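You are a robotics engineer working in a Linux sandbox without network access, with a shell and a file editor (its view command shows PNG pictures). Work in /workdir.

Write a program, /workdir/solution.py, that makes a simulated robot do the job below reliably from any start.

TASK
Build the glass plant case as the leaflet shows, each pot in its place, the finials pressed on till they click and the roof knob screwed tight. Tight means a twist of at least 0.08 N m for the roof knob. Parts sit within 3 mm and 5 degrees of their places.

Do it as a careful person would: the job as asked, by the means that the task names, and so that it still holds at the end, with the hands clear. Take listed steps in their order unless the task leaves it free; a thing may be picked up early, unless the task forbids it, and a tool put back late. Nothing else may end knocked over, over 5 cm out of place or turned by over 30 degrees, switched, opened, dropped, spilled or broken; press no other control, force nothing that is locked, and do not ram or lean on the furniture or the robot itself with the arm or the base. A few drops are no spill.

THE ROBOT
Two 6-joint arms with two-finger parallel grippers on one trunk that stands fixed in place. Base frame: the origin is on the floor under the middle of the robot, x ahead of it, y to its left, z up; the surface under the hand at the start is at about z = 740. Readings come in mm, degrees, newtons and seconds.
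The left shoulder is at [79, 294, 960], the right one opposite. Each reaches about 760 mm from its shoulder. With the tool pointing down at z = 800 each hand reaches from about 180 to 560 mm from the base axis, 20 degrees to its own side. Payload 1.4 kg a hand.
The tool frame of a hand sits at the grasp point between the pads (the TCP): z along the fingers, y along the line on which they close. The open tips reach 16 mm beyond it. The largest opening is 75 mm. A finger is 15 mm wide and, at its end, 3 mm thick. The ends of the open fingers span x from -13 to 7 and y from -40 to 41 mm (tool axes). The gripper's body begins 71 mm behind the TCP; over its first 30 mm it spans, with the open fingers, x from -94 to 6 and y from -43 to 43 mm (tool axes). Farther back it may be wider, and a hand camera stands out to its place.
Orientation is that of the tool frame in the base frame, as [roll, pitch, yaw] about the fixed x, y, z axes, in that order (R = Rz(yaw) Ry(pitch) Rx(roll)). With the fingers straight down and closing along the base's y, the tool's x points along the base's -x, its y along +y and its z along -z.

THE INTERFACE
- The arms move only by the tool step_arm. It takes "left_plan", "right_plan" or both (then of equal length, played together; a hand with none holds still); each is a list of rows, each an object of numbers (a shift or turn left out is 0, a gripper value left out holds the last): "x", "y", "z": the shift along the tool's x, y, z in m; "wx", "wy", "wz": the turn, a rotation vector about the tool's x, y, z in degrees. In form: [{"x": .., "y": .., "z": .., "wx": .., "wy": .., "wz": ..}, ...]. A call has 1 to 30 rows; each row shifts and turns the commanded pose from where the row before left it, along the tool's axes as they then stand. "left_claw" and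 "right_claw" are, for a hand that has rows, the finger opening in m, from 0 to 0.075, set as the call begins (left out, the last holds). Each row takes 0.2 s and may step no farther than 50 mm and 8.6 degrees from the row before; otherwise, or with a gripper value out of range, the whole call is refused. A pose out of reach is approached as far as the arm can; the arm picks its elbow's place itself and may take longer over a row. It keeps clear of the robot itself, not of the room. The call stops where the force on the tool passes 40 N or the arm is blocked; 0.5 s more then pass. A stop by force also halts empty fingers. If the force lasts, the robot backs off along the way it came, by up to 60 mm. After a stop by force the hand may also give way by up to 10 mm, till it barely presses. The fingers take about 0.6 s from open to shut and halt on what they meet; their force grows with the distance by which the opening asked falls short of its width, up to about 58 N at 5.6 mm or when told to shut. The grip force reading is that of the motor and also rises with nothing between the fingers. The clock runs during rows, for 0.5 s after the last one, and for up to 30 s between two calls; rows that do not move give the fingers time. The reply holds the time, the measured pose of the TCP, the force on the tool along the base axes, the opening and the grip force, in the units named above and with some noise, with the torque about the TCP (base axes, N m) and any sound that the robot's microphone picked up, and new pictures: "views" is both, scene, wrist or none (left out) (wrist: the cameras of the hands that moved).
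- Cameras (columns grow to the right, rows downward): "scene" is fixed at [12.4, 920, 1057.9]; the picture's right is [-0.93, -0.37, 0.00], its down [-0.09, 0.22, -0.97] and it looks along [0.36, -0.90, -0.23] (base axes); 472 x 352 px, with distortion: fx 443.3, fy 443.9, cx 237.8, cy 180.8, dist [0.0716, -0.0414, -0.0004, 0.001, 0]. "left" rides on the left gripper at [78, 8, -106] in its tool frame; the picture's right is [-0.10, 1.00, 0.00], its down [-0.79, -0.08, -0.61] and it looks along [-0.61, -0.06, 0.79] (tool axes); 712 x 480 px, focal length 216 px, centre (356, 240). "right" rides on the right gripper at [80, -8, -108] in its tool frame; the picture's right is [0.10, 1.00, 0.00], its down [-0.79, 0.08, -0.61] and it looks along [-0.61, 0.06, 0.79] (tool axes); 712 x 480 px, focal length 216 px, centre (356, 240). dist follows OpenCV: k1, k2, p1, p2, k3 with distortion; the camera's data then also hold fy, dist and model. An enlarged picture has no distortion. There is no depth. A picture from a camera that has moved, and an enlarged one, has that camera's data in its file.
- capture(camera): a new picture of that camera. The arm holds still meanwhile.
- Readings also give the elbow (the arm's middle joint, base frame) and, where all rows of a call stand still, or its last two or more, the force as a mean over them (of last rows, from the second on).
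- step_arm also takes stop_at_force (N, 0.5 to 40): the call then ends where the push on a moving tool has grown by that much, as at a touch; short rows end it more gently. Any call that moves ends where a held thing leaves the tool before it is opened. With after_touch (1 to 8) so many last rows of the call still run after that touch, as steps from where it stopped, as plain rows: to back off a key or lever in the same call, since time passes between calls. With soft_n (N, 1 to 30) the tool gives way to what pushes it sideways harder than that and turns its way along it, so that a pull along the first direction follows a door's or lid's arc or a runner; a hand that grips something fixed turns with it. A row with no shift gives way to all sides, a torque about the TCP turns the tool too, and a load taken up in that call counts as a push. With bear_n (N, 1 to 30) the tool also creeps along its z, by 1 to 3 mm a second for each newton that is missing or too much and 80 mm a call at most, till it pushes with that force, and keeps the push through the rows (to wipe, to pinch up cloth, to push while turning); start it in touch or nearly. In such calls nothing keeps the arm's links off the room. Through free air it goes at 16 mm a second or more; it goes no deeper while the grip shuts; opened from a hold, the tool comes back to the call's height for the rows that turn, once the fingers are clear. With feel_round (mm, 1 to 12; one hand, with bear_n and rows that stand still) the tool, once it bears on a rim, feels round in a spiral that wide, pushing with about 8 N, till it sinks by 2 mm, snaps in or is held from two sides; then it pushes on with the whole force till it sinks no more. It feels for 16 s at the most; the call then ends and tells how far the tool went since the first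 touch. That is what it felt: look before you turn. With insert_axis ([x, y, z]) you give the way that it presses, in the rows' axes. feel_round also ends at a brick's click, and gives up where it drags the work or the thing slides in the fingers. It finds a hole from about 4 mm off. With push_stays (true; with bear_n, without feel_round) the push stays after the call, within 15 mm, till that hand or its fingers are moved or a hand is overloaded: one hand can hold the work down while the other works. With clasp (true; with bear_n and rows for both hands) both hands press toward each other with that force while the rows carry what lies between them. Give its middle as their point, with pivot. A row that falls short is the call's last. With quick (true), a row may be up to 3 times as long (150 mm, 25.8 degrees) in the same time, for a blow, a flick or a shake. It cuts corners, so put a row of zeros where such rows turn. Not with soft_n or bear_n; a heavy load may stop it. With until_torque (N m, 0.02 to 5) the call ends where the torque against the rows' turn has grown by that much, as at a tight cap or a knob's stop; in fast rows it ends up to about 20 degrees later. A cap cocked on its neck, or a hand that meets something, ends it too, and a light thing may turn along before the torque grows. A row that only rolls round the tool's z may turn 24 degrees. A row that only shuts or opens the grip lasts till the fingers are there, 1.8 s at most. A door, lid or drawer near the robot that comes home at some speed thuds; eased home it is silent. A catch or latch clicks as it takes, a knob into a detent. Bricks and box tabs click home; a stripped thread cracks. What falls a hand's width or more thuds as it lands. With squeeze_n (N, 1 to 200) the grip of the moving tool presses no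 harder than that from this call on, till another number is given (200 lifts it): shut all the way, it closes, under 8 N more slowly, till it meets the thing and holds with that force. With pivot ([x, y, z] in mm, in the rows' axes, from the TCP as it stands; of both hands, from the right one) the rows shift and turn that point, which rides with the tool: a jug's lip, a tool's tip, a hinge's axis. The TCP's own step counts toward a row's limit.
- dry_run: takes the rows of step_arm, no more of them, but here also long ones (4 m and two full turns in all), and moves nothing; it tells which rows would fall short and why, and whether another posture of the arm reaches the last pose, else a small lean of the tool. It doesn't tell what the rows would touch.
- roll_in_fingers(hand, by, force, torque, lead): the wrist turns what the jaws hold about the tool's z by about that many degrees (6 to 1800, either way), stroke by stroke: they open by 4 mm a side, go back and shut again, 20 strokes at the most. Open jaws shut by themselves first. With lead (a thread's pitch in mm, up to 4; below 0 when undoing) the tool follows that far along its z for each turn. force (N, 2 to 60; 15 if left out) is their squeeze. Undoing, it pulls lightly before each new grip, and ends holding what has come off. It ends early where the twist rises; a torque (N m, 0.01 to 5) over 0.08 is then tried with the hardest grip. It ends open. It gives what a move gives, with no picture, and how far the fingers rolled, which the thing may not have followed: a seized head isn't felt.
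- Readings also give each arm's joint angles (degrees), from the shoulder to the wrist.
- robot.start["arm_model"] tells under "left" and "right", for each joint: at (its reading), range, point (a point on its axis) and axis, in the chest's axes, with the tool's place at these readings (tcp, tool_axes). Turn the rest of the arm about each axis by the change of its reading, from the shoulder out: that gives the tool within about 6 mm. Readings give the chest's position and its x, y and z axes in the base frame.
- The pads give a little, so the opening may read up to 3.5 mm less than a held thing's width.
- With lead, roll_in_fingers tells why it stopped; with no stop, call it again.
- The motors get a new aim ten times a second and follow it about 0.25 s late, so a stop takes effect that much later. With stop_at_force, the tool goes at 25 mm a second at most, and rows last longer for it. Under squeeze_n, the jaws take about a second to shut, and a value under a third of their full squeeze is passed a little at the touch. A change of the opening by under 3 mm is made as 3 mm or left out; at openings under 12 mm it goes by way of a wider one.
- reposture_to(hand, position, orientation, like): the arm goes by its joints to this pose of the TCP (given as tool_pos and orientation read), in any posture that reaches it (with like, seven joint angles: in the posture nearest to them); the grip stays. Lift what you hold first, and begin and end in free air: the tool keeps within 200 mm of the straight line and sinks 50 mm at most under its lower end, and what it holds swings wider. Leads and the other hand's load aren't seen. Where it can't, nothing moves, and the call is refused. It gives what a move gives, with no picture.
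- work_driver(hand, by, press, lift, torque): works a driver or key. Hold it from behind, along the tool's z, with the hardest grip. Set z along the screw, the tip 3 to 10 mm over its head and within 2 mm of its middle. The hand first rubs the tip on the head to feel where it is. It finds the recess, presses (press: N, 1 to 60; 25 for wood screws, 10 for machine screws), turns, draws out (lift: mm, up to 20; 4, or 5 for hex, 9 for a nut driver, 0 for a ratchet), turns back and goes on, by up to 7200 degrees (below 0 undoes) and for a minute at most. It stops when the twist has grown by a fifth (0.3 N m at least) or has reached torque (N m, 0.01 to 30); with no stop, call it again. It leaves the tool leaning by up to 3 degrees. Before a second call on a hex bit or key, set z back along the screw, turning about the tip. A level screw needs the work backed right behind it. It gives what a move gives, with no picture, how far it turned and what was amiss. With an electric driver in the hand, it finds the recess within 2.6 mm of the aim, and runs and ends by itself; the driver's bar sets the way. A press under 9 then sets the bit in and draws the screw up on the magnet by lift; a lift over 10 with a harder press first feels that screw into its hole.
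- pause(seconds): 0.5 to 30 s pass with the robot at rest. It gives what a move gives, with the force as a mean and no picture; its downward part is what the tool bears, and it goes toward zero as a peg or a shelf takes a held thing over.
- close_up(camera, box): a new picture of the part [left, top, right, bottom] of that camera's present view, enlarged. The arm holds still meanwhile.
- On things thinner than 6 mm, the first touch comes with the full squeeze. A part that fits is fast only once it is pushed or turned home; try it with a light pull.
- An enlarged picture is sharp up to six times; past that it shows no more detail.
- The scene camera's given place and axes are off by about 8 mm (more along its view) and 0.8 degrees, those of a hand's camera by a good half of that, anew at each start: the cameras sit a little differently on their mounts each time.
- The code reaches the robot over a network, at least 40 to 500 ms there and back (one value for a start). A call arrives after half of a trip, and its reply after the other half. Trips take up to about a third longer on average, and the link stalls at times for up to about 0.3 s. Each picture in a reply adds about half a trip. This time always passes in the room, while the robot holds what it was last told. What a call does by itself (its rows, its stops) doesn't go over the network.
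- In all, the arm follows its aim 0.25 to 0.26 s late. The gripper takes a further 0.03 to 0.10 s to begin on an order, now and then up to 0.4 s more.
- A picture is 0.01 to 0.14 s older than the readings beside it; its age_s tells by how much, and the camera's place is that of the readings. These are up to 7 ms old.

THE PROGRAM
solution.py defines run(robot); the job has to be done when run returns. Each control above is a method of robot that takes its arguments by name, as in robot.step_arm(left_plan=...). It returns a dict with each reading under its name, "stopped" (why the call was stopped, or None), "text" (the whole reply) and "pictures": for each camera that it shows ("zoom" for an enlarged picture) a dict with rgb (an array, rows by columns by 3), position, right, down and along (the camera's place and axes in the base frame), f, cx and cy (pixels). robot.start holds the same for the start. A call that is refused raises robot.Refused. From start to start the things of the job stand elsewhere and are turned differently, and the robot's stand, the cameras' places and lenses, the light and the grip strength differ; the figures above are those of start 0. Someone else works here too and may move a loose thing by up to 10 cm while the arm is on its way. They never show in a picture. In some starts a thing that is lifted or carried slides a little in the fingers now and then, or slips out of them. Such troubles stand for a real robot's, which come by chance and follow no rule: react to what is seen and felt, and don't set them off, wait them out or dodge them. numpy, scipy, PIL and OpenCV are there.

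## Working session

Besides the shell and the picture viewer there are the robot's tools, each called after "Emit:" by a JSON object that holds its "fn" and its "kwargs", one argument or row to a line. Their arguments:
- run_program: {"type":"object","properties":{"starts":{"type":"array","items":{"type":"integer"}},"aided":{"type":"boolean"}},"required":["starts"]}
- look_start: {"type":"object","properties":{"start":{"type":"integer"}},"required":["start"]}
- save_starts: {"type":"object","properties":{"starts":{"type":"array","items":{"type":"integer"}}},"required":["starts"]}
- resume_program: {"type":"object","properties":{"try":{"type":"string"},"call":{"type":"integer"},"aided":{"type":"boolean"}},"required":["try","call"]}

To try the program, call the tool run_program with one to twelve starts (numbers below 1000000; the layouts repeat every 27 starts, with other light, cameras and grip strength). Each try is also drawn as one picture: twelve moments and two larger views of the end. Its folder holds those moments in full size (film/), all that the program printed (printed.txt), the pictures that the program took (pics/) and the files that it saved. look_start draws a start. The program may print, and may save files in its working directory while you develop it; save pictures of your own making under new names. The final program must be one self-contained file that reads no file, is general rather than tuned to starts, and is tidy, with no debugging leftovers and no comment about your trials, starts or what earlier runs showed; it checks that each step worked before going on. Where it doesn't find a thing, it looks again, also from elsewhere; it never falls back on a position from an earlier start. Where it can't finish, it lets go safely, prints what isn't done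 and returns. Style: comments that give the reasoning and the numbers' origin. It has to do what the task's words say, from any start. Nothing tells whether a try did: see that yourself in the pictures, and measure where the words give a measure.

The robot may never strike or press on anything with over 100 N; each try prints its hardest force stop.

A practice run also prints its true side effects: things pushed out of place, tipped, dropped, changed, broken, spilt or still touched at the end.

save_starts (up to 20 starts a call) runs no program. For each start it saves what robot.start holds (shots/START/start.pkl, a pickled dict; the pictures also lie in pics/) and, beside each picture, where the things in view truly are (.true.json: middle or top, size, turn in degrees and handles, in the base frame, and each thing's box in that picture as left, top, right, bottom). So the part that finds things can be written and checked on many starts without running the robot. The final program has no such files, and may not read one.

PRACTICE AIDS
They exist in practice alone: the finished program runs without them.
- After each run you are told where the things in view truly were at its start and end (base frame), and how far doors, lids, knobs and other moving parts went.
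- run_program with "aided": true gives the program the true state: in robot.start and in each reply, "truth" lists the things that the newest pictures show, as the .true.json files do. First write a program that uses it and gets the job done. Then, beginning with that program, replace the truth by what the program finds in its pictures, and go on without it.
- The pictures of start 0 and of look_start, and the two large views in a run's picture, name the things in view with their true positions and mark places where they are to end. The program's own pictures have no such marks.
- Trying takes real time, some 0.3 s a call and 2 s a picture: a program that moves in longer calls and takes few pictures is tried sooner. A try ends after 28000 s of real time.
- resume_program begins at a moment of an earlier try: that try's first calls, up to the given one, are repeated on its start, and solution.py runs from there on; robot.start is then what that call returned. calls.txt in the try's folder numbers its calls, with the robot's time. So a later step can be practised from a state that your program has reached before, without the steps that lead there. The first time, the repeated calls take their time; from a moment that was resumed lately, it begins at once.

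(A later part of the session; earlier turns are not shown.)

```bash
cd /workdir && ls -la . dev dev/src && wc -l dev/src/*
```

```text
.:
total 92
drwxr-xr-x  7 agent agent  4096 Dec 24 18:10 .
drwxr-xr-x 22 root  root   4096 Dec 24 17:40 ..
drwxr-xr-x  3 agent agent  4096 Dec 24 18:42 dev
drwxr-xr-x  3 agent agent  4096 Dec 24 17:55 pics
drwxr-xr-x 13 agent agent  4096 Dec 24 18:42 runs
drwxr-xr-x 32 agent agent  4096 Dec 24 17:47 shots
-rw-r--r--  1 agent agent 58355 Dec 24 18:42 solution.py
drwxr-xr-x  3 agent agent  4096 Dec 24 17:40 start0

dev:
total 336
drwxr-xr-x 3 agent agent   4096 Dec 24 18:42 .
drwxr-xr-x 7 agent agent   4096 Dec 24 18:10 ..
-rw-r--r-- 1 agent agent   2515 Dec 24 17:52 base.py
-rw-r--r-- 1 agent agent    337 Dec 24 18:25 build.py
-rw-r--r-- 1 agent agent 204357 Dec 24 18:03 cal.pkl
-rw-r--r-- 1 agent agent    677 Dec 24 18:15 err3.pkl
-rw-r--r-- 1 agent agent   1069 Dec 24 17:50 exp1.py
-rw-r--r-- 1 agent agent   2722 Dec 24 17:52 exp2.py
-rw-r--r-- 1 agent agent   3158 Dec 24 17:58 exp3.py
-rw-r--r-- 1 agent agent   4546 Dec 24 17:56 fit0.py
-rw-r--r-- 1 agent agent    837 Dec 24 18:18 layouts.py
-rw-r--r-- 1 agent agent    348 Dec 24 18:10 lib.py
-rw-r--r-- 1 agent agent   2053 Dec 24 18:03 m_cal.py
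-rw-r--r-- 1 agent agent   1766 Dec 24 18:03 m_cal2.py
-rw-r--r-- 1 agent agent   2653 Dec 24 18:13 m_finger.py
-rw-r--r-- 1 agent agent   4948 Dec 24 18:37 m_parts.py
-rw-r--r-- 1 agent agent    587 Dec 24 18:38 m_plat.py
-rw-r--r-- 1 agent agent   1187 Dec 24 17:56 m_plinth.py
-rw-r--r-- 1 agent agent   1804 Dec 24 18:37 m_small.py
-rw-r--r-- 1 agent agent   2645 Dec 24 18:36 meas.py
-rw-r--r-- 1 agent agent    790 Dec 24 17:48 mont.py
-rw-r--r-- 1 agent agent   4435 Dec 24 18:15 parts0.py
-rw-r--r-- 1 agent agent    341 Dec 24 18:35 showlog.py
drwxr-xr-x 2 agent agent   4096 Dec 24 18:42 src
-rw-r--r-- 1 agent agent   1167 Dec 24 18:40 t_first.py
-rw-r--r-- 1 agent agent    964 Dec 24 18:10 t_kin.py
-rw-r--r-- 1 agent agent   4279 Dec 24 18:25 x1.py
-rw-r--r-- 1 agent agent   2813 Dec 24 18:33 x2.py
-rw-r--r-- 1 agent agent   1692 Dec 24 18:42 x3.py
-rw-r--r-- 1 agent agent   1303 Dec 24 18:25 x_err.py
-rw-r--r-- 1 agent agent    674 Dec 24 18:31 xcommon.py

dev/src:
total 80
drwxr-xr-x 2 agent agent  4096 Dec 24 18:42 .
drwxr-xr-x 3 agent agent  4096 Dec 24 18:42 ..
-rw-r--r-- 1 agent agent   238 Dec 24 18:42 00_head.py
-rw-r--r-- 1 agent agent  8049 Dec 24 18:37 10_geom.py
-rw-r--r-- 1 agent agent  6551 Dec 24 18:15 20_kin.py
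-rw-r--r-- 1 agent agent  7771 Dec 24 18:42 30_parts.py
-rw-r--r-- 1 agent agent 10620 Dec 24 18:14 40_vision.py
-rw-r--r-- 1 agent agent  2610 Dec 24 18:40 42_search.py
-rw-r--r-- 1 agent agent  2972 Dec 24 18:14 45_calib.py
-rw-r--r-- 1 agent agent  5474 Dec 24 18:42 50_arm.py
-rw-r--r-- 1 agent agent  7551 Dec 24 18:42 60_bench.py
-rw-r--r-- 1 agent agent  4153 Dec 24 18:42 65_survey.py
   10 dev/src/00_head.py
  220 dev/src/10_geom.py
  128 dev/src/20_kin.py
  156 dev/src/30_parts.py
  200 dev/src/40_vision.py
   49 dev/src/42_search.py
   59 dev/src/45_calib.py
  108 dev/src/50_arm.py
  149 dev/src/60_bench.py
   86 dev/src/65_survey.py
 1165 total
```

```bash
cd /workdir && cat dev/src/00_head.py dev/src/10_geom.py dev/src/20_kin.py
```

```text
"""Builds the glass plant case as its leaflet shows."""

import functools
import itertools

import cv2
import numpy as np
from numpy.linalg import norm
from scipy.optimize import least_squares
from scipy.spatial.transform import Rotation


# ---------------------------------------------------------------------------------------------
# Geometry. Lengths are in mm and angles in degrees. A pose is a 4 x 4 matrix, or a stack of them.
# ---------------------------------------------------------------------------------------------

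X_AXIS, Y_AXIS, Z_AXIS = np.eye(3)


def shift(x=0.0, y=0.0, z=0.0):
    x, y, z = np.broadcast_arrays(x, y, z)
    T = np.tile(np.eye(4), x.shape + (1, 1))
    T[..., :3, 3] = np.stack([x, y, z], -1)
    return T


def turn(axis, degrees):
    """Rotation about a unit axis through the origin."""
    a = np.radians(np.asarray(degrees, float))[..., None, None]
    K = np.zeros((4, 4))
    K[:3, :3] = np.cross(np.eye(3), axis)
    return np.eye(4) + np.sin(a) * K + (1 - np.cos(a)) * (K @ K)


def flat_pose(x, y, z, yaw):
    return shift(x, y, z) @ turn(Z_AXIS, yaw)


def inverse(T):
    out = np.zeros_like(T)
    out[..., :3, :3] = np.swapaxes(T[..., :3, :3], -1, -2)
    out[..., :3, 3] = -(out[..., :3, :3] @ T[..., :3, 3:])[..., 0]
    out[..., 3, 3] = 1
    return out


def apply(T, points):
    return np.asarray(points, float) @ np.swapaxes(T[..., :3, :3], -1, -2) + T[..., None, :3, 3]


def place_of(T, point):
    return T[..., :3, :3] @ np.asarray(point, float) + T[..., :3, 3]


def from_vector(v):
    """The pose for a shift v[:3] and a rotation vector v[3:]."""
    v = np.asarray(v, float)
    T = shift(v[..., 0], v[..., 1], v[..., 2])
    T[..., :3, :3] = Rotation.from_rotvec(np.radians(v[..., 3:])).as_matrix()
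    return T


def to_vector(T):
    turned = np.degrees(Rotation.from_matrix(T[..., :3, :3]).as_rotvec())
    return np.concatenate([T[..., :3, 3], turned], -1)


def between(A, B, part):
    """The poses that lie the given parts of the straight way from A to B."""
    return A @ from_vector(np.multiply.outer(part, to_vector(inverse(A) @ B)))


def gap(A, B):
    """Distance and angle between two poses."""
    v = to_vector(inverse(A) @ B)
    return norm(v[..., :3], axis=-1), norm(v[..., 3:], axis=-1)


def raised(T, height):
    return shift(z=height) @ T


def yaw_of(T):
    return np.degrees(np.arctan2(T[..., 1, 0], T[..., 0, 0]))


def lean_of(T):
    return np.degrees(np.arccos(np.clip(T[..., 2, 2], -1, 1)))


def unit(v):
    v = np.asarray(v, float)
    return v / (norm(v, axis=-1, keepdims=True) + 1e-12)


def wrapped(degrees):
    return (degrees + 180) % 360 - 180


# A convex solid is a list of planes (nx, ny, nz, d) with n . p + d < 0 inside. All solids have
# the same number of planes, padded by repeats, so that many can be tested at once.
PLANES = 10


def solid(planes):
    return np.resize(np.asarray(planes, float), (PLANES, 4))


def box(x0, x1, y0, y1, z0, z1):
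    (x0, x1), (y0, y1), (z0, z1) = sorted((x0, x1)), sorted((y0, y1)), sorted((z0, z1))
    return solid([[-1, 0, 0, x0], [1, 0, 0, -x1], [0, -1, 0, y0], [0, 1, 0, -y1],
                  [0, 0, -1, z0], [0, 0, 1, -z1]])


def block(half_x, half_y, z0, z1, x=0.0, y=0.0):
    return box(x - half_x, x + half_x, y - half_y, y + half_y, z0, z1)


def walls(outer_x, outer_y, inner_x, inner_y, z0, z1):
    """The four sides of a rectangular ring."""
    return ([box(-outer_x, outer_x, s * inner_y, s * outer_y, z0, z1) for s in (1, -1)]
            + [box(s * inner_x, s * outer_x, -outer_y, outer_y, z0, z1) for s in (1, -1)])


def cone(r0, z0, r1, z1):
    """An eight-sided stand-in for a truncated cone about z, with its corners on the circles."""
    a = np.radians(np.arange(8) * 45.0)
    r0, r1 = r0 * np.cos(np.pi / 8), r1 * np.cos(np.pi / 8)
    slope = (r1 - r0) / (z1 - z0)
    sides = np.c_[np.cos(a), np.sin(a), np.full(8, -slope), np.full(8, slope * z0 - r0)]
    return solid(np.vstack([sides / np.hypot(1, slope), [0, 0, -1, z0], [0, 0, 1, -z1]]))


def bar(a, b, half):
    """A square bar from point a to point b."""
    along = unit(np.subtract(b, a))
    side = unit(np.cross(along, Z_AXIS if abs(along[2]) < 0.9 else X_AXIS))
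    T = shift(*a)
    T[:3, :3] = np.c_[side, np.cross(along, side), along]
    return block(half, half, 0, norm(np.subtract(b, a))) @ inverse(T)


def depth_outside(solids, points):
    """How far each point lies outside the nearest solid (a little less near corners)."""
    if len(solids) == 0:
        return np.full(points.shape[:-1], 1e3)
    flat = np.c_[points.reshape(-1, 3), np.ones(points.size // 3)].astype(np.float32)
    planes = np.swapaxes(solids, 0, 1).astype(np.float32)
    worst = planes[0] @ flat.T
    for plane in planes[1:]:
        np.maximum(worst, plane @ flat.T, out=worst)
    return worst.min(0).reshape(points.shape[:-1])


def hidden(solids, eye, points, grow):
    """Which points the solids, each grown by `grow`, hide from the eye."""
    if len(solids) == 0 or len(points) == 0:
        return np.zeros(len(points), bool)
    at_eye = (solids[..., :3] @ eye + solids[..., 3] - grow)[..., None]
    rate = solids[..., :3] @ (points - eye).T
    crossing = -at_eye / np.where(np.abs(rate) < 1e-9, 1e-9, rate)
    enters = np.where(rate <= -1e-9, crossing, 0).max(1)
    leaves = np.where(rate > -1e-9, crossing, 1).min(1)
    return (enters < np.minimum(leaves, 1)).any(0)


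# An edge is kept as sample points, each a row (x, y, z, and the edge's direction there).

def line(a, b, step=4.0):
    a, b = np.asarray(a, float), np.asarray(b, float)
    length = norm(b - a)
    count = max(2, int(round(length / step)))
    margin = min(0.15, 1.0 / length)  # corners are left out: their gradient has no one direction
    part = margin + (1 - 2 * margin) * (np.arange(count) + 0.5) / count
    return np.c_[a + part[:, None] * (b - a), np.tile(unit(b - a), (count, 1))]


def outline(corners, step=4.0):
    return np.vstack([line(a, b, step) for a, b in zip(corners, np.roll(corners, -1, 0))])


CORNERS = ((1, 1), (-1, 1), (-1, -1), (1, -1))


def rectangle(half_x, half_y, z, step=4.0, x=0.0, y=0.0):
    return outline([(x + a * half_x, y + b * half_y, z) for a, b in CORNERS], step)


def uprights(half_x, half_y, z0, z1, step=4.0):
    return np.vstack([line((a * half_x, b * half_y, z0), (a * half_x, b * half_y, z1), step)
                      for a, b in CORNERS])


def circle(radius, z, count=24, x=0.0, y=0.0):
    a = np.arange(count) * 2 * np.pi / count
    c, s = np.cos(a), np.sin(a)
    return np.c_[x + radius * c, y + radius * s, np.full(count, z), -s, c, 0 * c]


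class Turned:
    """A surface turned about z from the profile [(r, z), ...], whose outline depends on the eye."""

    def __init__(self, profile, step=1.5):
        points = np.array(profile, float)
        ways = unit(np.diff(points, axis=0))
        flanks = [line((*a, 0), (*b, 0), step) for a, b in zip(points, points[1:]) if a[1] != b[1]]
        self.flanks = np.vstack(flanks)[:, [0, 1, 3, 4]]
        rims = [(circle(r, z, max(8, round(5 * r / step))), [*before, *after])
                for (r, z), before, after in zip(points[1:], ways, ways[1:])]
        self.rims = np.vstack([np.zeros((0, 10))]
                              + [np.c_[rim, np.tile(sides, (len(rim), 1))] for rim, sides in rims])

    def outline(self, eye):
        """Edge samples where the line of sight grazes a flank, or a rim between a flank that
        faces the eye and one that faces away."""
        x, y, z = self.rims[:, :3].T
        outwards = (x * (eye[0] - x) + y * (eye[1] - y)) / np.hypot(x, y)
        faces = self.rims[:, [7, 9]] * outwards[:, None] > self.rims[:, [6, 8]] * (eye[2] - z)[:, None]
        rows = [self.rims[faces[:, 0] != faces[:, 1], :6]]
        r, z, dr, dz = self.flanks.T
        cosine = (r + dr / dz * (eye[2] - z)) / max(np.hypot(eye[0], eye[1]), 1e-6)
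        for side in (1, -1):
            a = np.arctan2(eye[1], eye[0]) + side * np.arccos(np.clip(cosine, -1, 1))
            c, s = np.cos(a), np.sin(a)
            rows.append(np.c_[r * c, r * s, z, dr * c, dr * s, dz][np.abs(cosine) < 0.97])
        return np.vstack(rows)


def moved_edges(T, edges):
    return np.c_[apply(T, edges[:, :3]), edges[:, 3:] @ T[:3, :3].T]


# ---------------------------------------------------------------------------------------------
# The arm's kinematics, and the difference between where it is read and where it is
# ---------------------------------------------------------------------------------------------

class Kinematics:
    """Joints 2 to 4 are parallel and the axes of 5 and 6 meet, so the inverse has a closed form."""

    HOME = np.array([0.0, 0.0, 0.0, 0.0, 90.0, 0.0])  # stretched straight up, facing ahead

    def __init__(self, model, chest):
        real = [i for i, axis in enumerate(model["axis"]) if norm(axis) > 0.5]
        self.limits = np.array(model["range"])[real]
        self.zero = np.array(model["at"])[real]
        self.axes = unit(np.array(model["axis"])[real])
        self.points = np.array(model["point"])[real] + chest
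        self.tool = shift(*np.add(model["tcp"], chest))
        self.tool[:3, :3] = Rotation.from_matrix(np.array(model["tool_axes"]).T).as_matrix()
        # Restate the model at HOME, where every axis lies along an axis of the base.
        links = self.links(self.HOME)
        self.axes = np.round([link[:3, :3] @ axis for link, axis in zip(links, self.axes)])
        self.points = np.array([place_of(link, p) for link, p in zip(links, self.points)])
        self.tool = links[-1] @ self.tool
        self.tool[:3, :3] = np.round(self.tool[:3, :3])
        self.zero = self.HOME
        self.base = self.points[0, :2]
        self.points[:, 1] = self.base[1]
        self.points[4:] = (self.points[5, 0], self.base[1], self.points[4, 2])

    def links(self, q):
        """How each link has moved from the model's posture."""
        q = np.asarray(q, float)
        out, T = [], np.eye(4)
        for i, (axis, point) in enumerate(zip(self.axes, self.points)):
            step = turn(axis, q[..., i] - self.zero[i])
            step[..., :3, 3] = point - step[..., :3, :3] @ point
            T = T @ step
            out.append(T)
        return out

    def forward(self, q):
        return self.links(q)[-1] @ self.tool

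    def joints_for(self, T):
        """Joint angles for tool poses, elbow up. Out of reach, the elbow's angle falls below
        its straight value, which `slack` then reports."""
        shoulder, elbow, fourth, wrist = self.points[1:5]
        moved = T @ inverse(self.tool)
        centre = place_of(moved, wrist)
        out_x, out_y = centre[..., 0] - self.base[0], centre[..., 1] - self.base[1]
        heading = np.degrees(np.arctan2(out_y, out_x))
        R = turn(Z_AXIS, -heading) @ moved  # = Ry(pitch) Rx(side) Rz(roll)
        pitch = np.arctan2(R[..., 0, 2], R[..., 2, 2]) % (2 * np.pi)
        side = -np.degrees(np.arcsin(np.clip(R[..., 1, 2], -1, 1)))
        roll = np.degrees(np.arctan2(R[..., 1, 0], R[..., 1, 1]))
        hand_x, _, hand_z = wrist - fourth
        far = (np.hypot(out_x, out_y) + self.base[0] - shoulder[0]
               - hand_x * np.cos(pitch) - hand_z * np.sin(pitch))
        high = centre[..., 2] - shoulder[2] + hand_x * np.sin(pitch) - hand_z * np.cos(pitch)
        upper, lower = elbow - shoulder, fourth - elbow
        a, b = norm(upper), norm(lower)
        cosine = (far ** 2 + high ** 2 - a * a - b * b) / (2 * a * b)
        bend = np.arccos(np.clip(cosine, -1, 1))
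        q2 = np.arctan2(far, high) - np.arctan2(b * np.sin(bend), a + b * np.cos(bend))
        q3 = bend - np.arctan2(lower[0], lower[2]) - np.maximum(cosine - 1, 0)
        return np.stack([heading * self.axes[0, 2], np.degrees(q2), np.degrees(q3),
                         np.degrees(pitch - q2 - q3), self.HOME[4] + side * self.axes[4, 0],
                         roll * self.axes[5, 2]], -1)

    def slack(self, q):
        """Degrees left to the nearest limit. The elbow is straight at 14, where the arm can no
        longer move outwards, so its limit is taken at 24."""
        low = np.maximum(self.limits[:, 0], [-180, -180, 24, -180, -180, -180])
        return np.minimum(q - low, self.limits[:, 1] - q).min(-1)

    def gravity(self, q, load):
        """Rough torques (N m) on the joints from the arm's weight and a load (kg) at the TCP.
        Only their pattern matters: the give per N m is fitted."""
        links = self.links(q)
        p, tool = self.points, self.tool
        masses = [(1, 1.4, (p[1] + p[2]) / 2), (2, 1.0, (p[2] + p[3]) / 2), (3, 0.45, p[3]),
                  (4, 0.4, p[4]), (5, 0.7, place_of(tool, (-40, 0, -90))), (5, load, tool[:3, 3])]
        torques = np.zeros(np.shape(q))
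        for j in range(1, 6):
            axis, pivot = links[j][..., :3, :3] @ self.axes[j], place_of(links[j], p[j])
            for link, mass, centre in masses:
                if link >= j:
                    lever = place_of(links[link], centre) - pivot
                    turning = lever[..., 0] * axis[..., 1] - lever[..., 1] * axis[..., 0]
                    torques[..., j] += np.multiply(mass, 9.81e-3) * turning
        return torques


class ArmModel:
    """True joint angle = reading + offset + give x gravity torque + play on gravity's side.
    The arm's foot and the hand camera's mount are each a little off as well."""

    OFFSET, GIVE, PLAY, FOOT, MOUNT = (slice(i, i + 6) for i in range(0, 30, 6))
    # What is expected before anything is seen: the brief's "2 to 6 degrees" shared among the
    # joints, and its 5 mm and half a degree for the camera.
    SPREAD = np.array([3, 3, 3, 3, 3, 3] + [0.01, 0.06, 0.1, 0.5, 0.6, 0.6]
                      + [0.01, 0.01, 0.01, 0.15, 0.15, 0.01] + [5, 5, 5, 0.8, 0.8, 0.5]
                      + [4, 4, 7, 0.4, 0.4, 0.4])

    def __init__(self, kinematics, mount):
        self.kin = kinematics
        self.given_mount = mount
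        self.errors = np.zeros(len(self.SPREAD))

    def mount(self):
        return self.given_mount @ from_vector(self.errors[self.MOUNT])

    def foot(self):
        centre = shift(*self.kin.points[1])
        return centre @ from_vector(self.errors[self.FOOT]) @ inverse(centre)

    def joint_errors(self, q, load):
        torque, e = self.kin.gravity(q, load), self.errors
        return e[self.OFFSET] + e[self.GIVE] * torque + e[self.PLAY] * np.tanh(torque / 0.1)

    def true_pose(self, q, load=0.0):
        return self.foot() @ self.kin.forward(q + self.joint_errors(q, load))

    def joints_for(self, T, load=0.0):
        """The joint readings at which the tool truly has the pose T."""
        true = self.kin.joints_for(inverse(self.foot()) @ T)
        return true - self.joint_errors(true - self.errors[self.OFFSET], load)
```

```bash
cd /workdir && cat dev/src/30_parts.py dev/src/40_vision.py
```

```text
# ---------------------------------------------------------------------------------------------
# The parts and the hand. Sizes were measured in close-up pictures. A part's origin is the middle
# of its foot, with z up and x along its long side.
# ---------------------------------------------------------------------------------------------

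TABLE = 740.0


class Shape:
    """Edges to see a thing by, and solids to keep clear of; `opaque` are those that hide edges."""

    def __init__(self, edges, solids, turned=None, opaque=None):
        self.edges = np.vstack([np.zeros((0, 6)), *edges])
        self.solids = np.array(solids)
        self.opaque = self.solids if opaque is None else np.reshape(opaque, (-1, PLANES, 4))
        self.turned = turned
        points = np.vstack([self.edges[:, :3], turned.rims[:, :3]]) if turned else self.edges[:, :3]
        self.middle = (points.min(0) + points.max(0)) / 2
        self.radius = norm(points - self.middle, axis=1).max()
        self.hull = points[np.unique((points / 8).round(), axis=0, return_index=True)[1]]

    def edges_from(self, eye):
        return np.vstack([self.edges, self.turned.outline(eye)]) if self.turned else self.edges


def slab_edges(half_x, half_y, z0, z1):
    return [rectangle(half_x, half_y, z1), rectangle(half_x, half_y, z0, 8),
            uprights(half_x, half_y, z0, z1)]


SOCKETS = [(80 * a, 55 * b) for a, b in CORNERS]
GRID_HOLES = [(36 * a, 22 * b) for a, b in CORNERS]


def plinth_shape():
    edges = slab_edges(98, 73, 0, 24) + [rectangle(71.2, 46.1, 24), rectangle(71.2, 46.1, 6, 7)]
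    edges += [rectangle(6.26, 6.26, 24, 2.5, x, y) for x, y in SOCKETS]
    return Shape(edges, walls(98, 73, 71.2, 46.1, 0, 24) + [block(98, 73, 0, 6)])


def grid_shape():
    edges = [rectangle(69.5, 44.5, 14), rectangle(69.5, 44.5, 11, 10), rectangle(2.8, 16, 36, 3),
             uprights(2.8, 16, 14, 36)] + [circle(17, 14, 24, x, y) for x, y in GRID_HOLES]
    return Shape(edges, [block(69.5, 44.5, 11, 14), block(2.8, 16, 14, 36)])


def pot_shape():
    body = [cone(12.5, 0, 17, 29), cone(19, 29, 19, 38)]
    return Shape([circle(19, 38, 40), circle(16, 38, 24)], body + [cone(15, 38, 15, 66)],
                 Turned([(0, 0), (12.5, 0), (17, 29), (19, 29), (19, 38)], 3),
                 opaque=body + [cone(11, 46, 11, 62)])


def post_shape():
    edges = [uprights(8, 8, 17, 127), uprights(6, 6, 2, 17, 3), rectangle(6, 6, 0, 3)]
    opaque = [block(4, 4, 17, 127), block(6, 6, 0, 17), cone(2.95, 127, 2.95, 145)]
    for a, b in CORNERS:
        edges += [line((8 * a, 1.95 * b, 17), (8 * a, 1.95 * b, 120), 8),
                  line((1.95 * a, 8 * b, 17), (1.95 * a, 8 * b, 120), 8),
                  rectangle(2.3, 2.3, 127, 1.5, 5.7 * a, 5.7 * b),
                  line((8 * a, 1.95 * b, 17), (8 * a, 8 * b, 17), 1.5),
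                  line((1.95 * a, 8 * b, 17), (8 * a, 8 * b, 17), 1.5)]
        opaque += [box(1.95 * a, 8 * a, 1.95 * b, 8 * b, 17, 120),
                   box(3.4 * a, 8 * a, 3.4 * b, 8 * b, 120, 127)]
    return Shape(edges, [block(8, 8, 0, 127), block(3, 3, 127, 148)],
                 Turned([(2.95, 127), (2.95, 145), (1.2, 148), (0, 148)]), opaque)


def pane_shape(half):
    inner = half - 4.5  # the glass has a red-brown border
    edges = [rectangle(half, 1.5, 108, 3), rectangle(half, 1.5, 0, 6), uprights(half, 1.5, 0, 108),
             uprights(inner, 1.5, 4.5, 103.5, 6)]
    edges += [line((-inner, y, z), (inner, y, z), 6) for y in (1.5, -1.5) for z in (4.5, 103.5)]
    border = [block(half, 1.5, 103.5, 108), block(half, 1.5, 0, 4.5)]
    border += [box(s * half, s * inner, -1.5, 1.5, 0, 108) for s in (1, -1)]
    return Shape(edges, [block(half, 1.5, 0, 108)], opaque=border)


def frame_shape():
    edges = slab_edges(92, 67, 0, 10) + [rectangle(67.9, 42.9, 10), rectangle(67.9, 42.9, 0, 8)]
    return Shape(edges + [circle(3.5, 10, 12, x, y) for x, y in SOCKETS],
                 walls(92, 67, 67.9, 42.9, 0, 10))


def roof_shape():
    edges = [rectangle(72, 47, 9), rectangle(72, 47, 6, 8), rectangle(63, 38, 9),
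             rectangle(10, 10, 61, 2), uprights(10, 10, 47, 61, 2)]
    rim, hub = walls(72, 47, 63, 38, 6, 9), block(10, 10, 45, 61)
    ribs = [bar((64 * a, 39 * b, 9), (8 * a, 8 * b, 47), 1.5) for a, b in CORNERS]
    slopes = np.array([[38, 0, 56, -3090], [-38, 0, 56, -3090], [0, 38, 31, -1870], [0, -38, 31, -1870],
                       [0, 0, -1, 0], [0, 0, 1, -47], [1, 0, 0, -72], [-1, 0, 0, -72],
                       [0, 1, 0, -47], [0, -1, 0, -47]], float)
    glass = solid(slopes / norm(slopes[:, :3], axis=1, keepdims=True))
    return Shape(edges, [block(72, 47, 6, 9), glass, hub, block(3, 3, 61, 71)],
                 Turned([(2.9, 61), (2.9, 70), (1.9, 71), (0, 71)]), rim + ribs + [hub])


def turned_shape(profile):
    solids = [cone(*a, *b) for a, b in zip(profile, profile[1:]) if a[1] < b[1]]
    return Shape([], solids, Turned([(0, 0), *profile, (0, profile[-1][1])], 1.0))


def holder_shape(half_x, half_y, height):
    return Shape(slab_edges(half_x, half_y, 0, height), [block(half_x, half_y, 0, height)])


PLINTH, GRID, POT, POST = plinth_shape(), grid_shape(), pot_shape(), post_shape()
LONG_PANE, SHORT_PANE = pane_shape(75.5), pane_shape(50.5)
FRAME, ROOF = frame_shape(), roof_shape()
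FINIAL = turned_shape([(7.2, 0), (7.2, 13), (3.4, 16.8), (6.2, 20.2), (6, 21.8), (0.6, 29)])
KNOB = turned_shape([(7, 0), (7, 9.7), (13, 13.2), (13, 22.5), (11.5, 24.6), (1, 29.4)])
STAND, RACK = holder_shape(90, 30, 22), holder_shape(87, 71, 22)

# Cross-sections of a finger from its tip back: z, x of its back, thickness. Its front is at x = 6.3.
FINGER = np.array([(15.5, -6, 2.8), (-12, -28, 7.6), (-42, -58, 20), (-62, -90, 30), (-73, -90, 30)])


def finger_shape(width):
    """The fingers' edges that the hand's own camera sees, in the tool frame."""
    edges = np.vstack([line((6.2, 2.66, 14.7), (6.2, 7.52, -12.2), 1.7),
                       line((6.2, 7.52, -12.2), (6.2, 20.06, -42), 2.5),
                       line((6.2, 0.05, 14.7), (-5.8, 0.05, 15), 1.3),
                       line((-5.8, 0.05, 15), (-28, 0.38, -12), 2.5),
                       line((6.2, 0.3, 14.7), (6.2, 2.6, 14.7), 0.7)])
    edges[:, 1] += width / 2
    return Shape([edges, edges * [1, -1, 1, 1, -1, 1]], [], opaque=[])


def hand_solids(width):
    """What the hand hides from its own camera."""
    solids = [box(-94, 8, -50, 50, -101, -71), block(30, 30, -200, -100, x=-44)]
    for (z0, x0, u0), (z1, x1, u1) in zip(FINGER, FINGER[1:]):
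        back, thick = (x1 - x0) / (z1 - z0), (u1 - u0) / (z1 - z0)
        for s in (1, -1):
            planes = np.array([[1, 0, 0, -6.3], [-1, 0, back, x0 - back * z0], [0, -s, 0, width / 2],
                               [0, s, -thick, thick * z0 - u0 - width / 2], [0, 0, 1, -z0], [0, 0, -1, z1]])
            solids.append(solid(planes / norm(planes[:, :3], axis=1, keepdims=True)))
    return np.array(solids)


@functools.cache
def hand_spheres(width, camera):
    """Rows (x, y, z, radius) that fill the fingers, the gripper's body, the wrist and the camera."""
    rows, z = [], 14.0
    while z > -70:
        back, thick = (np.interp(-z, -FINGER[:, 0], FINGER[:, k]) for k in (1, 2))
        r = thick / 2
        for x in np.linspace(6.3 - r, back + r, int((6.3 - back) / max(1.5 * r, 3)) + 1):
            rows += [(x, s * (width / 2 + r), z, r) for s in (1, -1)]
        z -= max(1.4 * r, 3)
    rows += [(x, y, -86, 16) for x in np.linspace(-80, -8, 5) for y in np.linspace(-40, 40, 5)]
    rows += [(-44, 0, z, 36) for z in (-120, -150, -180)] + [(-85, 0, -135, 25)]
    rows += [(camera[0] + 10, camera[1], camera[2] - 12, 24)] + [(x, camera[1], -125, 10) for x in (0, 18, 36, 54)]
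    return np.array(rows)


# ---------------------------------------------------------------------------------------------
# Seeing: a part is found by laying its edges on the edges of a picture
# ---------------------------------------------------------------------------------------------

DIRECTIONS = 8  # edge directions told apart in the coarse search


class View:
    """One picture, with the camera's pose and the solids that may stand in its way."""

    def __init__(self, picture, pose, blockers=()):
        self.rgb = picture["rgb"]
        self.f = picture["f"]
        self.centre = np.array([picture["cx"], picture["cy"]]) - 0.5  # pixel 0 spans 0 to 1
        self.size = np.array(self.rgb.shape[1::-1])
        self.pose = pose
        self.blockers = np.reshape(blockers, (-1, PLANES, 4))
        # The root evens out the contrast between dark and light parts.
        smooth = cv2.GaussianBlur(16 * np.sqrt(self.rgb.astype(np.float32) + 8), (0, 0), 0.9)
        self.dx = cv2.Sobel(smooth, -1, 1, 0, scale=0.125)
        self.dy = cv2.Sobel(smooth, -1, 0, 1, scale=0.125)
        # Most pixels show no edge, so the median gradient is the camera's grain.
        grain = np.median(np.sqrt((self.dx[::4, ::4] ** 2 + self.dy[::4, ::4] ** 2).sum(-1)))
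        self.faint = max(2.2 * grain, 1.5)
        self.distances = None

    def pixels(self, points):
        """Pixels of points in the camera's frame."""
        return points[..., :2] / np.maximum(points[..., 2:], 1e-3) * self.f + self.centre

    def inside(self, pixels, border=3):
        return ((pixels > border) & (pixels < self.size - 1 - border)).all(-1)

    def on_level(self, pixels, z):
        """Where the rays through these pixels meet the height z."""
        pixels = np.reshape(pixels, (-1, 2))
        rays = np.c_[(pixels - self.centre) / self.f, np.ones(len(pixels))] @ self.pose[:3, :3].T
        return self.pose[:3, 3] + rays * ((z - self.pose[2, 3]) / np.minimum(rays[:, 2:], -1e-3))

    def trace(self, T, edges):
        """Camera coordinates, pixels and picture directions of the edges of a part at T."""
        seen_from = inverse(self.pose) @ T
        points = apply(seen_from, edges[:, :3])
        along = edges[:, 3:] @ np.swapaxes(seen_from[..., :3, :3], -1, -2)
        across = along[..., :2] * points[..., 2:] - points[..., :2] * along[..., 2:]
        return points, self.pixels(points), across

    def edge_distance(self, pixels, directions):
        """Pixels to the nearest edge of about that direction."""
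        if self.distances is None:
            dx, dy = (np.int16(8 * d) for d in (self.dx, self.dy))
            is_edge = cv2.Canny(dx, dy, 8 * self.faint, 14 * self.faint, L2gradient=True) > 0
            rows, columns = np.nonzero(is_edge)
            gx, gy = self.dx[rows, columns], self.dy[rows, columns]
            angle = 0.5 * np.arctan2(2 * (gx * gy).sum(1), (gx * gx - gy * gy).sum(1)) + np.pi / 2
            maps = []
            for k in range(DIRECTIONS):
                off = (angle / np.pi * DIRECTIONS - k + DIRECTIONS / 2) % DIRECTIONS
                near = np.abs(off - DIRECTIONS / 2) < 0.95
                image = np.ones(is_edge.shape, np.uint8)
                image[rows[near], columns[near]] = 0
                maps.append(cv2.distanceTransform(image, cv2.DIST_L2, 3))
            self.distances = np.minimum(maps, 1e3)
        angle = np.arctan2(directions[..., 1], directions[..., 0])
        k = np.round(angle / np.pi * DIRECTIONS).astype(int) % DIRECTIONS
        at = np.clip(pixels + 0.5, 0, self.size - 1).astype(int)
        return self.distances[k, at[..., 1], at[..., 0]]

    def edge_offsets(self, pixels, normals, reach):
        """For each sample, the sub-pixel way along its normal to the likeliest edge, and whether
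        there is one."""
        steps = np.arange(-reach - 1, reach + 1.1, 0.5)
        at = (pixels[:, None] + steps[:, None] * normals[:, None]).astype(np.float32)
        dx, dy = (cv2.remap(d, at, None, cv2.INTER_CUBIC) for d in (self.dx, self.dy))
        nx, ny = normals[:, 0, None, None], normals[:, 1, None, None]
        across, along = norm(dx * nx + dy * ny, axis=2), norm(dx * ny - dy * nx, axis=2)
        before, here, after = across[:, :-2], across[:, 1:-1], across[:, 2:]
        peak = (here >= before) & (here > after) & (here > self.faint) & (here > 1.7 * along[:, 1:-1])
        liking = peak * here / (here + 3 * self.faint) * np.exp(-1.5 * (steps[1:-1] / reach) ** 2)
        row, best = np.arange(len(pixels)), liking.argmax(1)
        a, b, c = before[row, best], here[row, best], after[row, best]
        return steps[best + 1] + 0.25 * (a - c) / np.minimum(a - 2 * b + c, -1e-6), peak[row, best]


def visible_edges(shape, T, view):
    """The edge samples of a shape at T which this view should show."""
    eye = place_of(inverse(T), view.pose[:3, 3])
    edges = shape.edges_from(eye)
    points, pixels, across = view.trace(T, edges)
    end_on = norm(across, axis=1) < 0.2 * points[:, 2]
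    edges = edges[(points[:, 2] > 20) & view.inside(pixels) & ~end_on]
    # The part's own solids are shrunk, since its edges lie on them; others are grown, since
    # they are only known to a millimetre or so.
    edges = edges[~hidden(shape.opaque, eye, edges[:, :3], -0.12)]
    return edges[~hidden(view.blockers, view.pose[:3, 3], apply(T, edges[:, :3]), 0.8)]


def doubt_about(T, frame, spreads):
    """Columns of small motions of the pose T, in its own axes, for independent shifts along and
    turns about the axes of another frame."""
    relative = inverse(T) @ frame
    R, p = relative[:3, :3], relative[:3, 3]
    columns = np.zeros((6, 6))
    columns[:3, :3] = columns[3:, 3:] = R
    columns[:3, 3:] = np.radians(np.cross(p, R.T).T)
    return columns * spreads


def support(view, poses, edges, slack):
    """For each pose, the share of the samples that have an edge within about `slack` mm."""
    points, pixels, across = view.trace(poses, edges)
    allowed = np.maximum(slack * view.f / np.maximum(points[..., 2], 20), 1.8)
    near = np.maximum(1 - (view.edge_distance(pixels, across) / allowed) ** 2, 0)
    return np.where(view.inside(pixels) & (points[..., 2] > 20), near, 0.2).mean(-1)


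def thinned(rows, count):
    return rows[np.linspace(0, len(rows) - 1, min(count, len(rows))).astype(int)]


def edge_slopes(view, T, edges):
    """Pixels and normals of edge samples, and how a small motion of T moves them along the normal."""
    points, pixels, across = view.trace(T, edges)
    normals = unit(np.c_[-across[:, 1], across[:, 0]])
    pull = np.c_[normals, -(normals * points[:, :2]).sum(1) / points[:, 2]] * view.f / points[:, 2:]
    pull = pull @ view.pose[:3, :3].T @ T[:3, :3]
    return pixels, normals, np.c_[pull, np.radians(np.cross(edges[:, :3], pull))]


def settle_roughly(shape, guess, root, views):
    """Random search with a shrinking tolerance, so that no nearby wrong edge holds the fit.
    A pose is guess @ from_vector(root @ u), with u of unit spread. Gives the best few u."""
    sets = [(view, thinned(visible_edges(shape, guess, view), 110)) for view in views]
    sets = [(view, edges) for view, edges in sets if len(edges) > 5]
    if not sets:
        return np.zeros((1, 6))
    moves = np.vstack([edge_slopes(view, guess, edges)[2] @ root * view.trace(guess, edges)[0][:, 2:]
                       / view.f for view, edges in sets])  # mm per unit of u
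    stiffness = moves.T @ moves / len(moves)
    slack = max(0.6 * np.sqrt(np.trace(stiffness)), 0.6)
    rng = np.random.default_rng(0)
    u = np.vstack([np.zeros(6), 1.2 * rng.standard_normal((900, 6))])
    while True:
        poses = guess @ from_vector(u @ root.T)
        score = sum(len(edges) * support(view, poses, edges, slack) for view, edges in sets)
        u = u[np.argsort(0.004 * (u ** 2).sum(1) - score / len(moves))]
        if slack <= 0.6:
            return u[:1]
        slack = max(0.55 * slack, 0.6)
        step = np.linalg.cholesky(np.linalg.inv(8 * stiffness / slack ** 2 + 3 * np.eye(6)))
        u = np.vstack([u[:25], np.repeat(u[:25], 16, 0) + rng.standard_normal((400, 6)) @ step.T])


class Fit:
    """A fitted pose. `share` of the visible edge samples (`count` of them) lie on picture edges;
    `information` is what the pictures alone tell about the pose, `spread` what doubt is left."""

    def __init__(self, pose, share=0.0, count=0, information=None, spread=None, surprise=0.0):
        self.pose, self.share, self.count = pose, share, count
        self.information, self.spread, self.surprise = information, spread, surprise

    def good(self, share=0.5, count=25):
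        return self.share >= share and self.count >= count and self.surprise < 5


def fit_pose(shape, guess, doubt, views, rough=True):
    """The pose near `guess` at which the shape's edges lie best on the views' edges. The columns
    of `doubt` say how the guess may be wrong."""
    root = np.linalg.cholesky(doubt @ doubt.T + 1e-6 * np.eye(6))
    u = settle_roughly(shape, guess, root, views)[0] if rough else np.zeros(6)
    for reach in (5, 3.5, 2.5, 2):
        T = guess @ from_vector(root @ u)
        matches, total = [], 0
        for view in views:
            edges = visible_edges(shape, T, view)
            if len(edges):
                pixels, normals, _ = edge_slopes(view, T, edges)
                offsets, found = view.edge_offsets(pixels, normals, reach)
                matches.append((view, edges[found], (pixels + offsets[:, None] * normals)[found]))
                total += len(edges)
        if sum(len(edges) for _, edges, _ in matches) < 6:
            return Fit(guess)
        for _ in range(3):
            T = guess @ from_vector(root @ u)
            misses, slopes = [], []
            for view, edges, targets in matches:
                pixels, normals, slope = edge_slopes(view, T, edges)
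                misses.append(((pixels - targets) * normals).sum(1))
                slopes.append(slope)
            miss, slope = np.concatenate(misses), np.vstack(slopes)
            # Neighbouring samples err together, so each counts as good to only 1.2 pixels.
            weight = 1 / (1 + (miss / (0.3 * reach)) ** 2) / 1.2 ** 2
            information = slope.T @ (slope * weight[:, None])
            stiffness = root.T @ information @ root + np.eye(6)
            u = u - np.linalg.solve(stiffness, root.T @ slope.T @ (weight * miss) + u)
    count = int((np.abs(miss) < 1.1).sum())
    spread = np.sqrt(np.diag(root @ np.linalg.inv(stiffness) @ root.T))
    return Fit(guess @ from_vector(root @ u), count / total, count, information, spread, norm(u))
```

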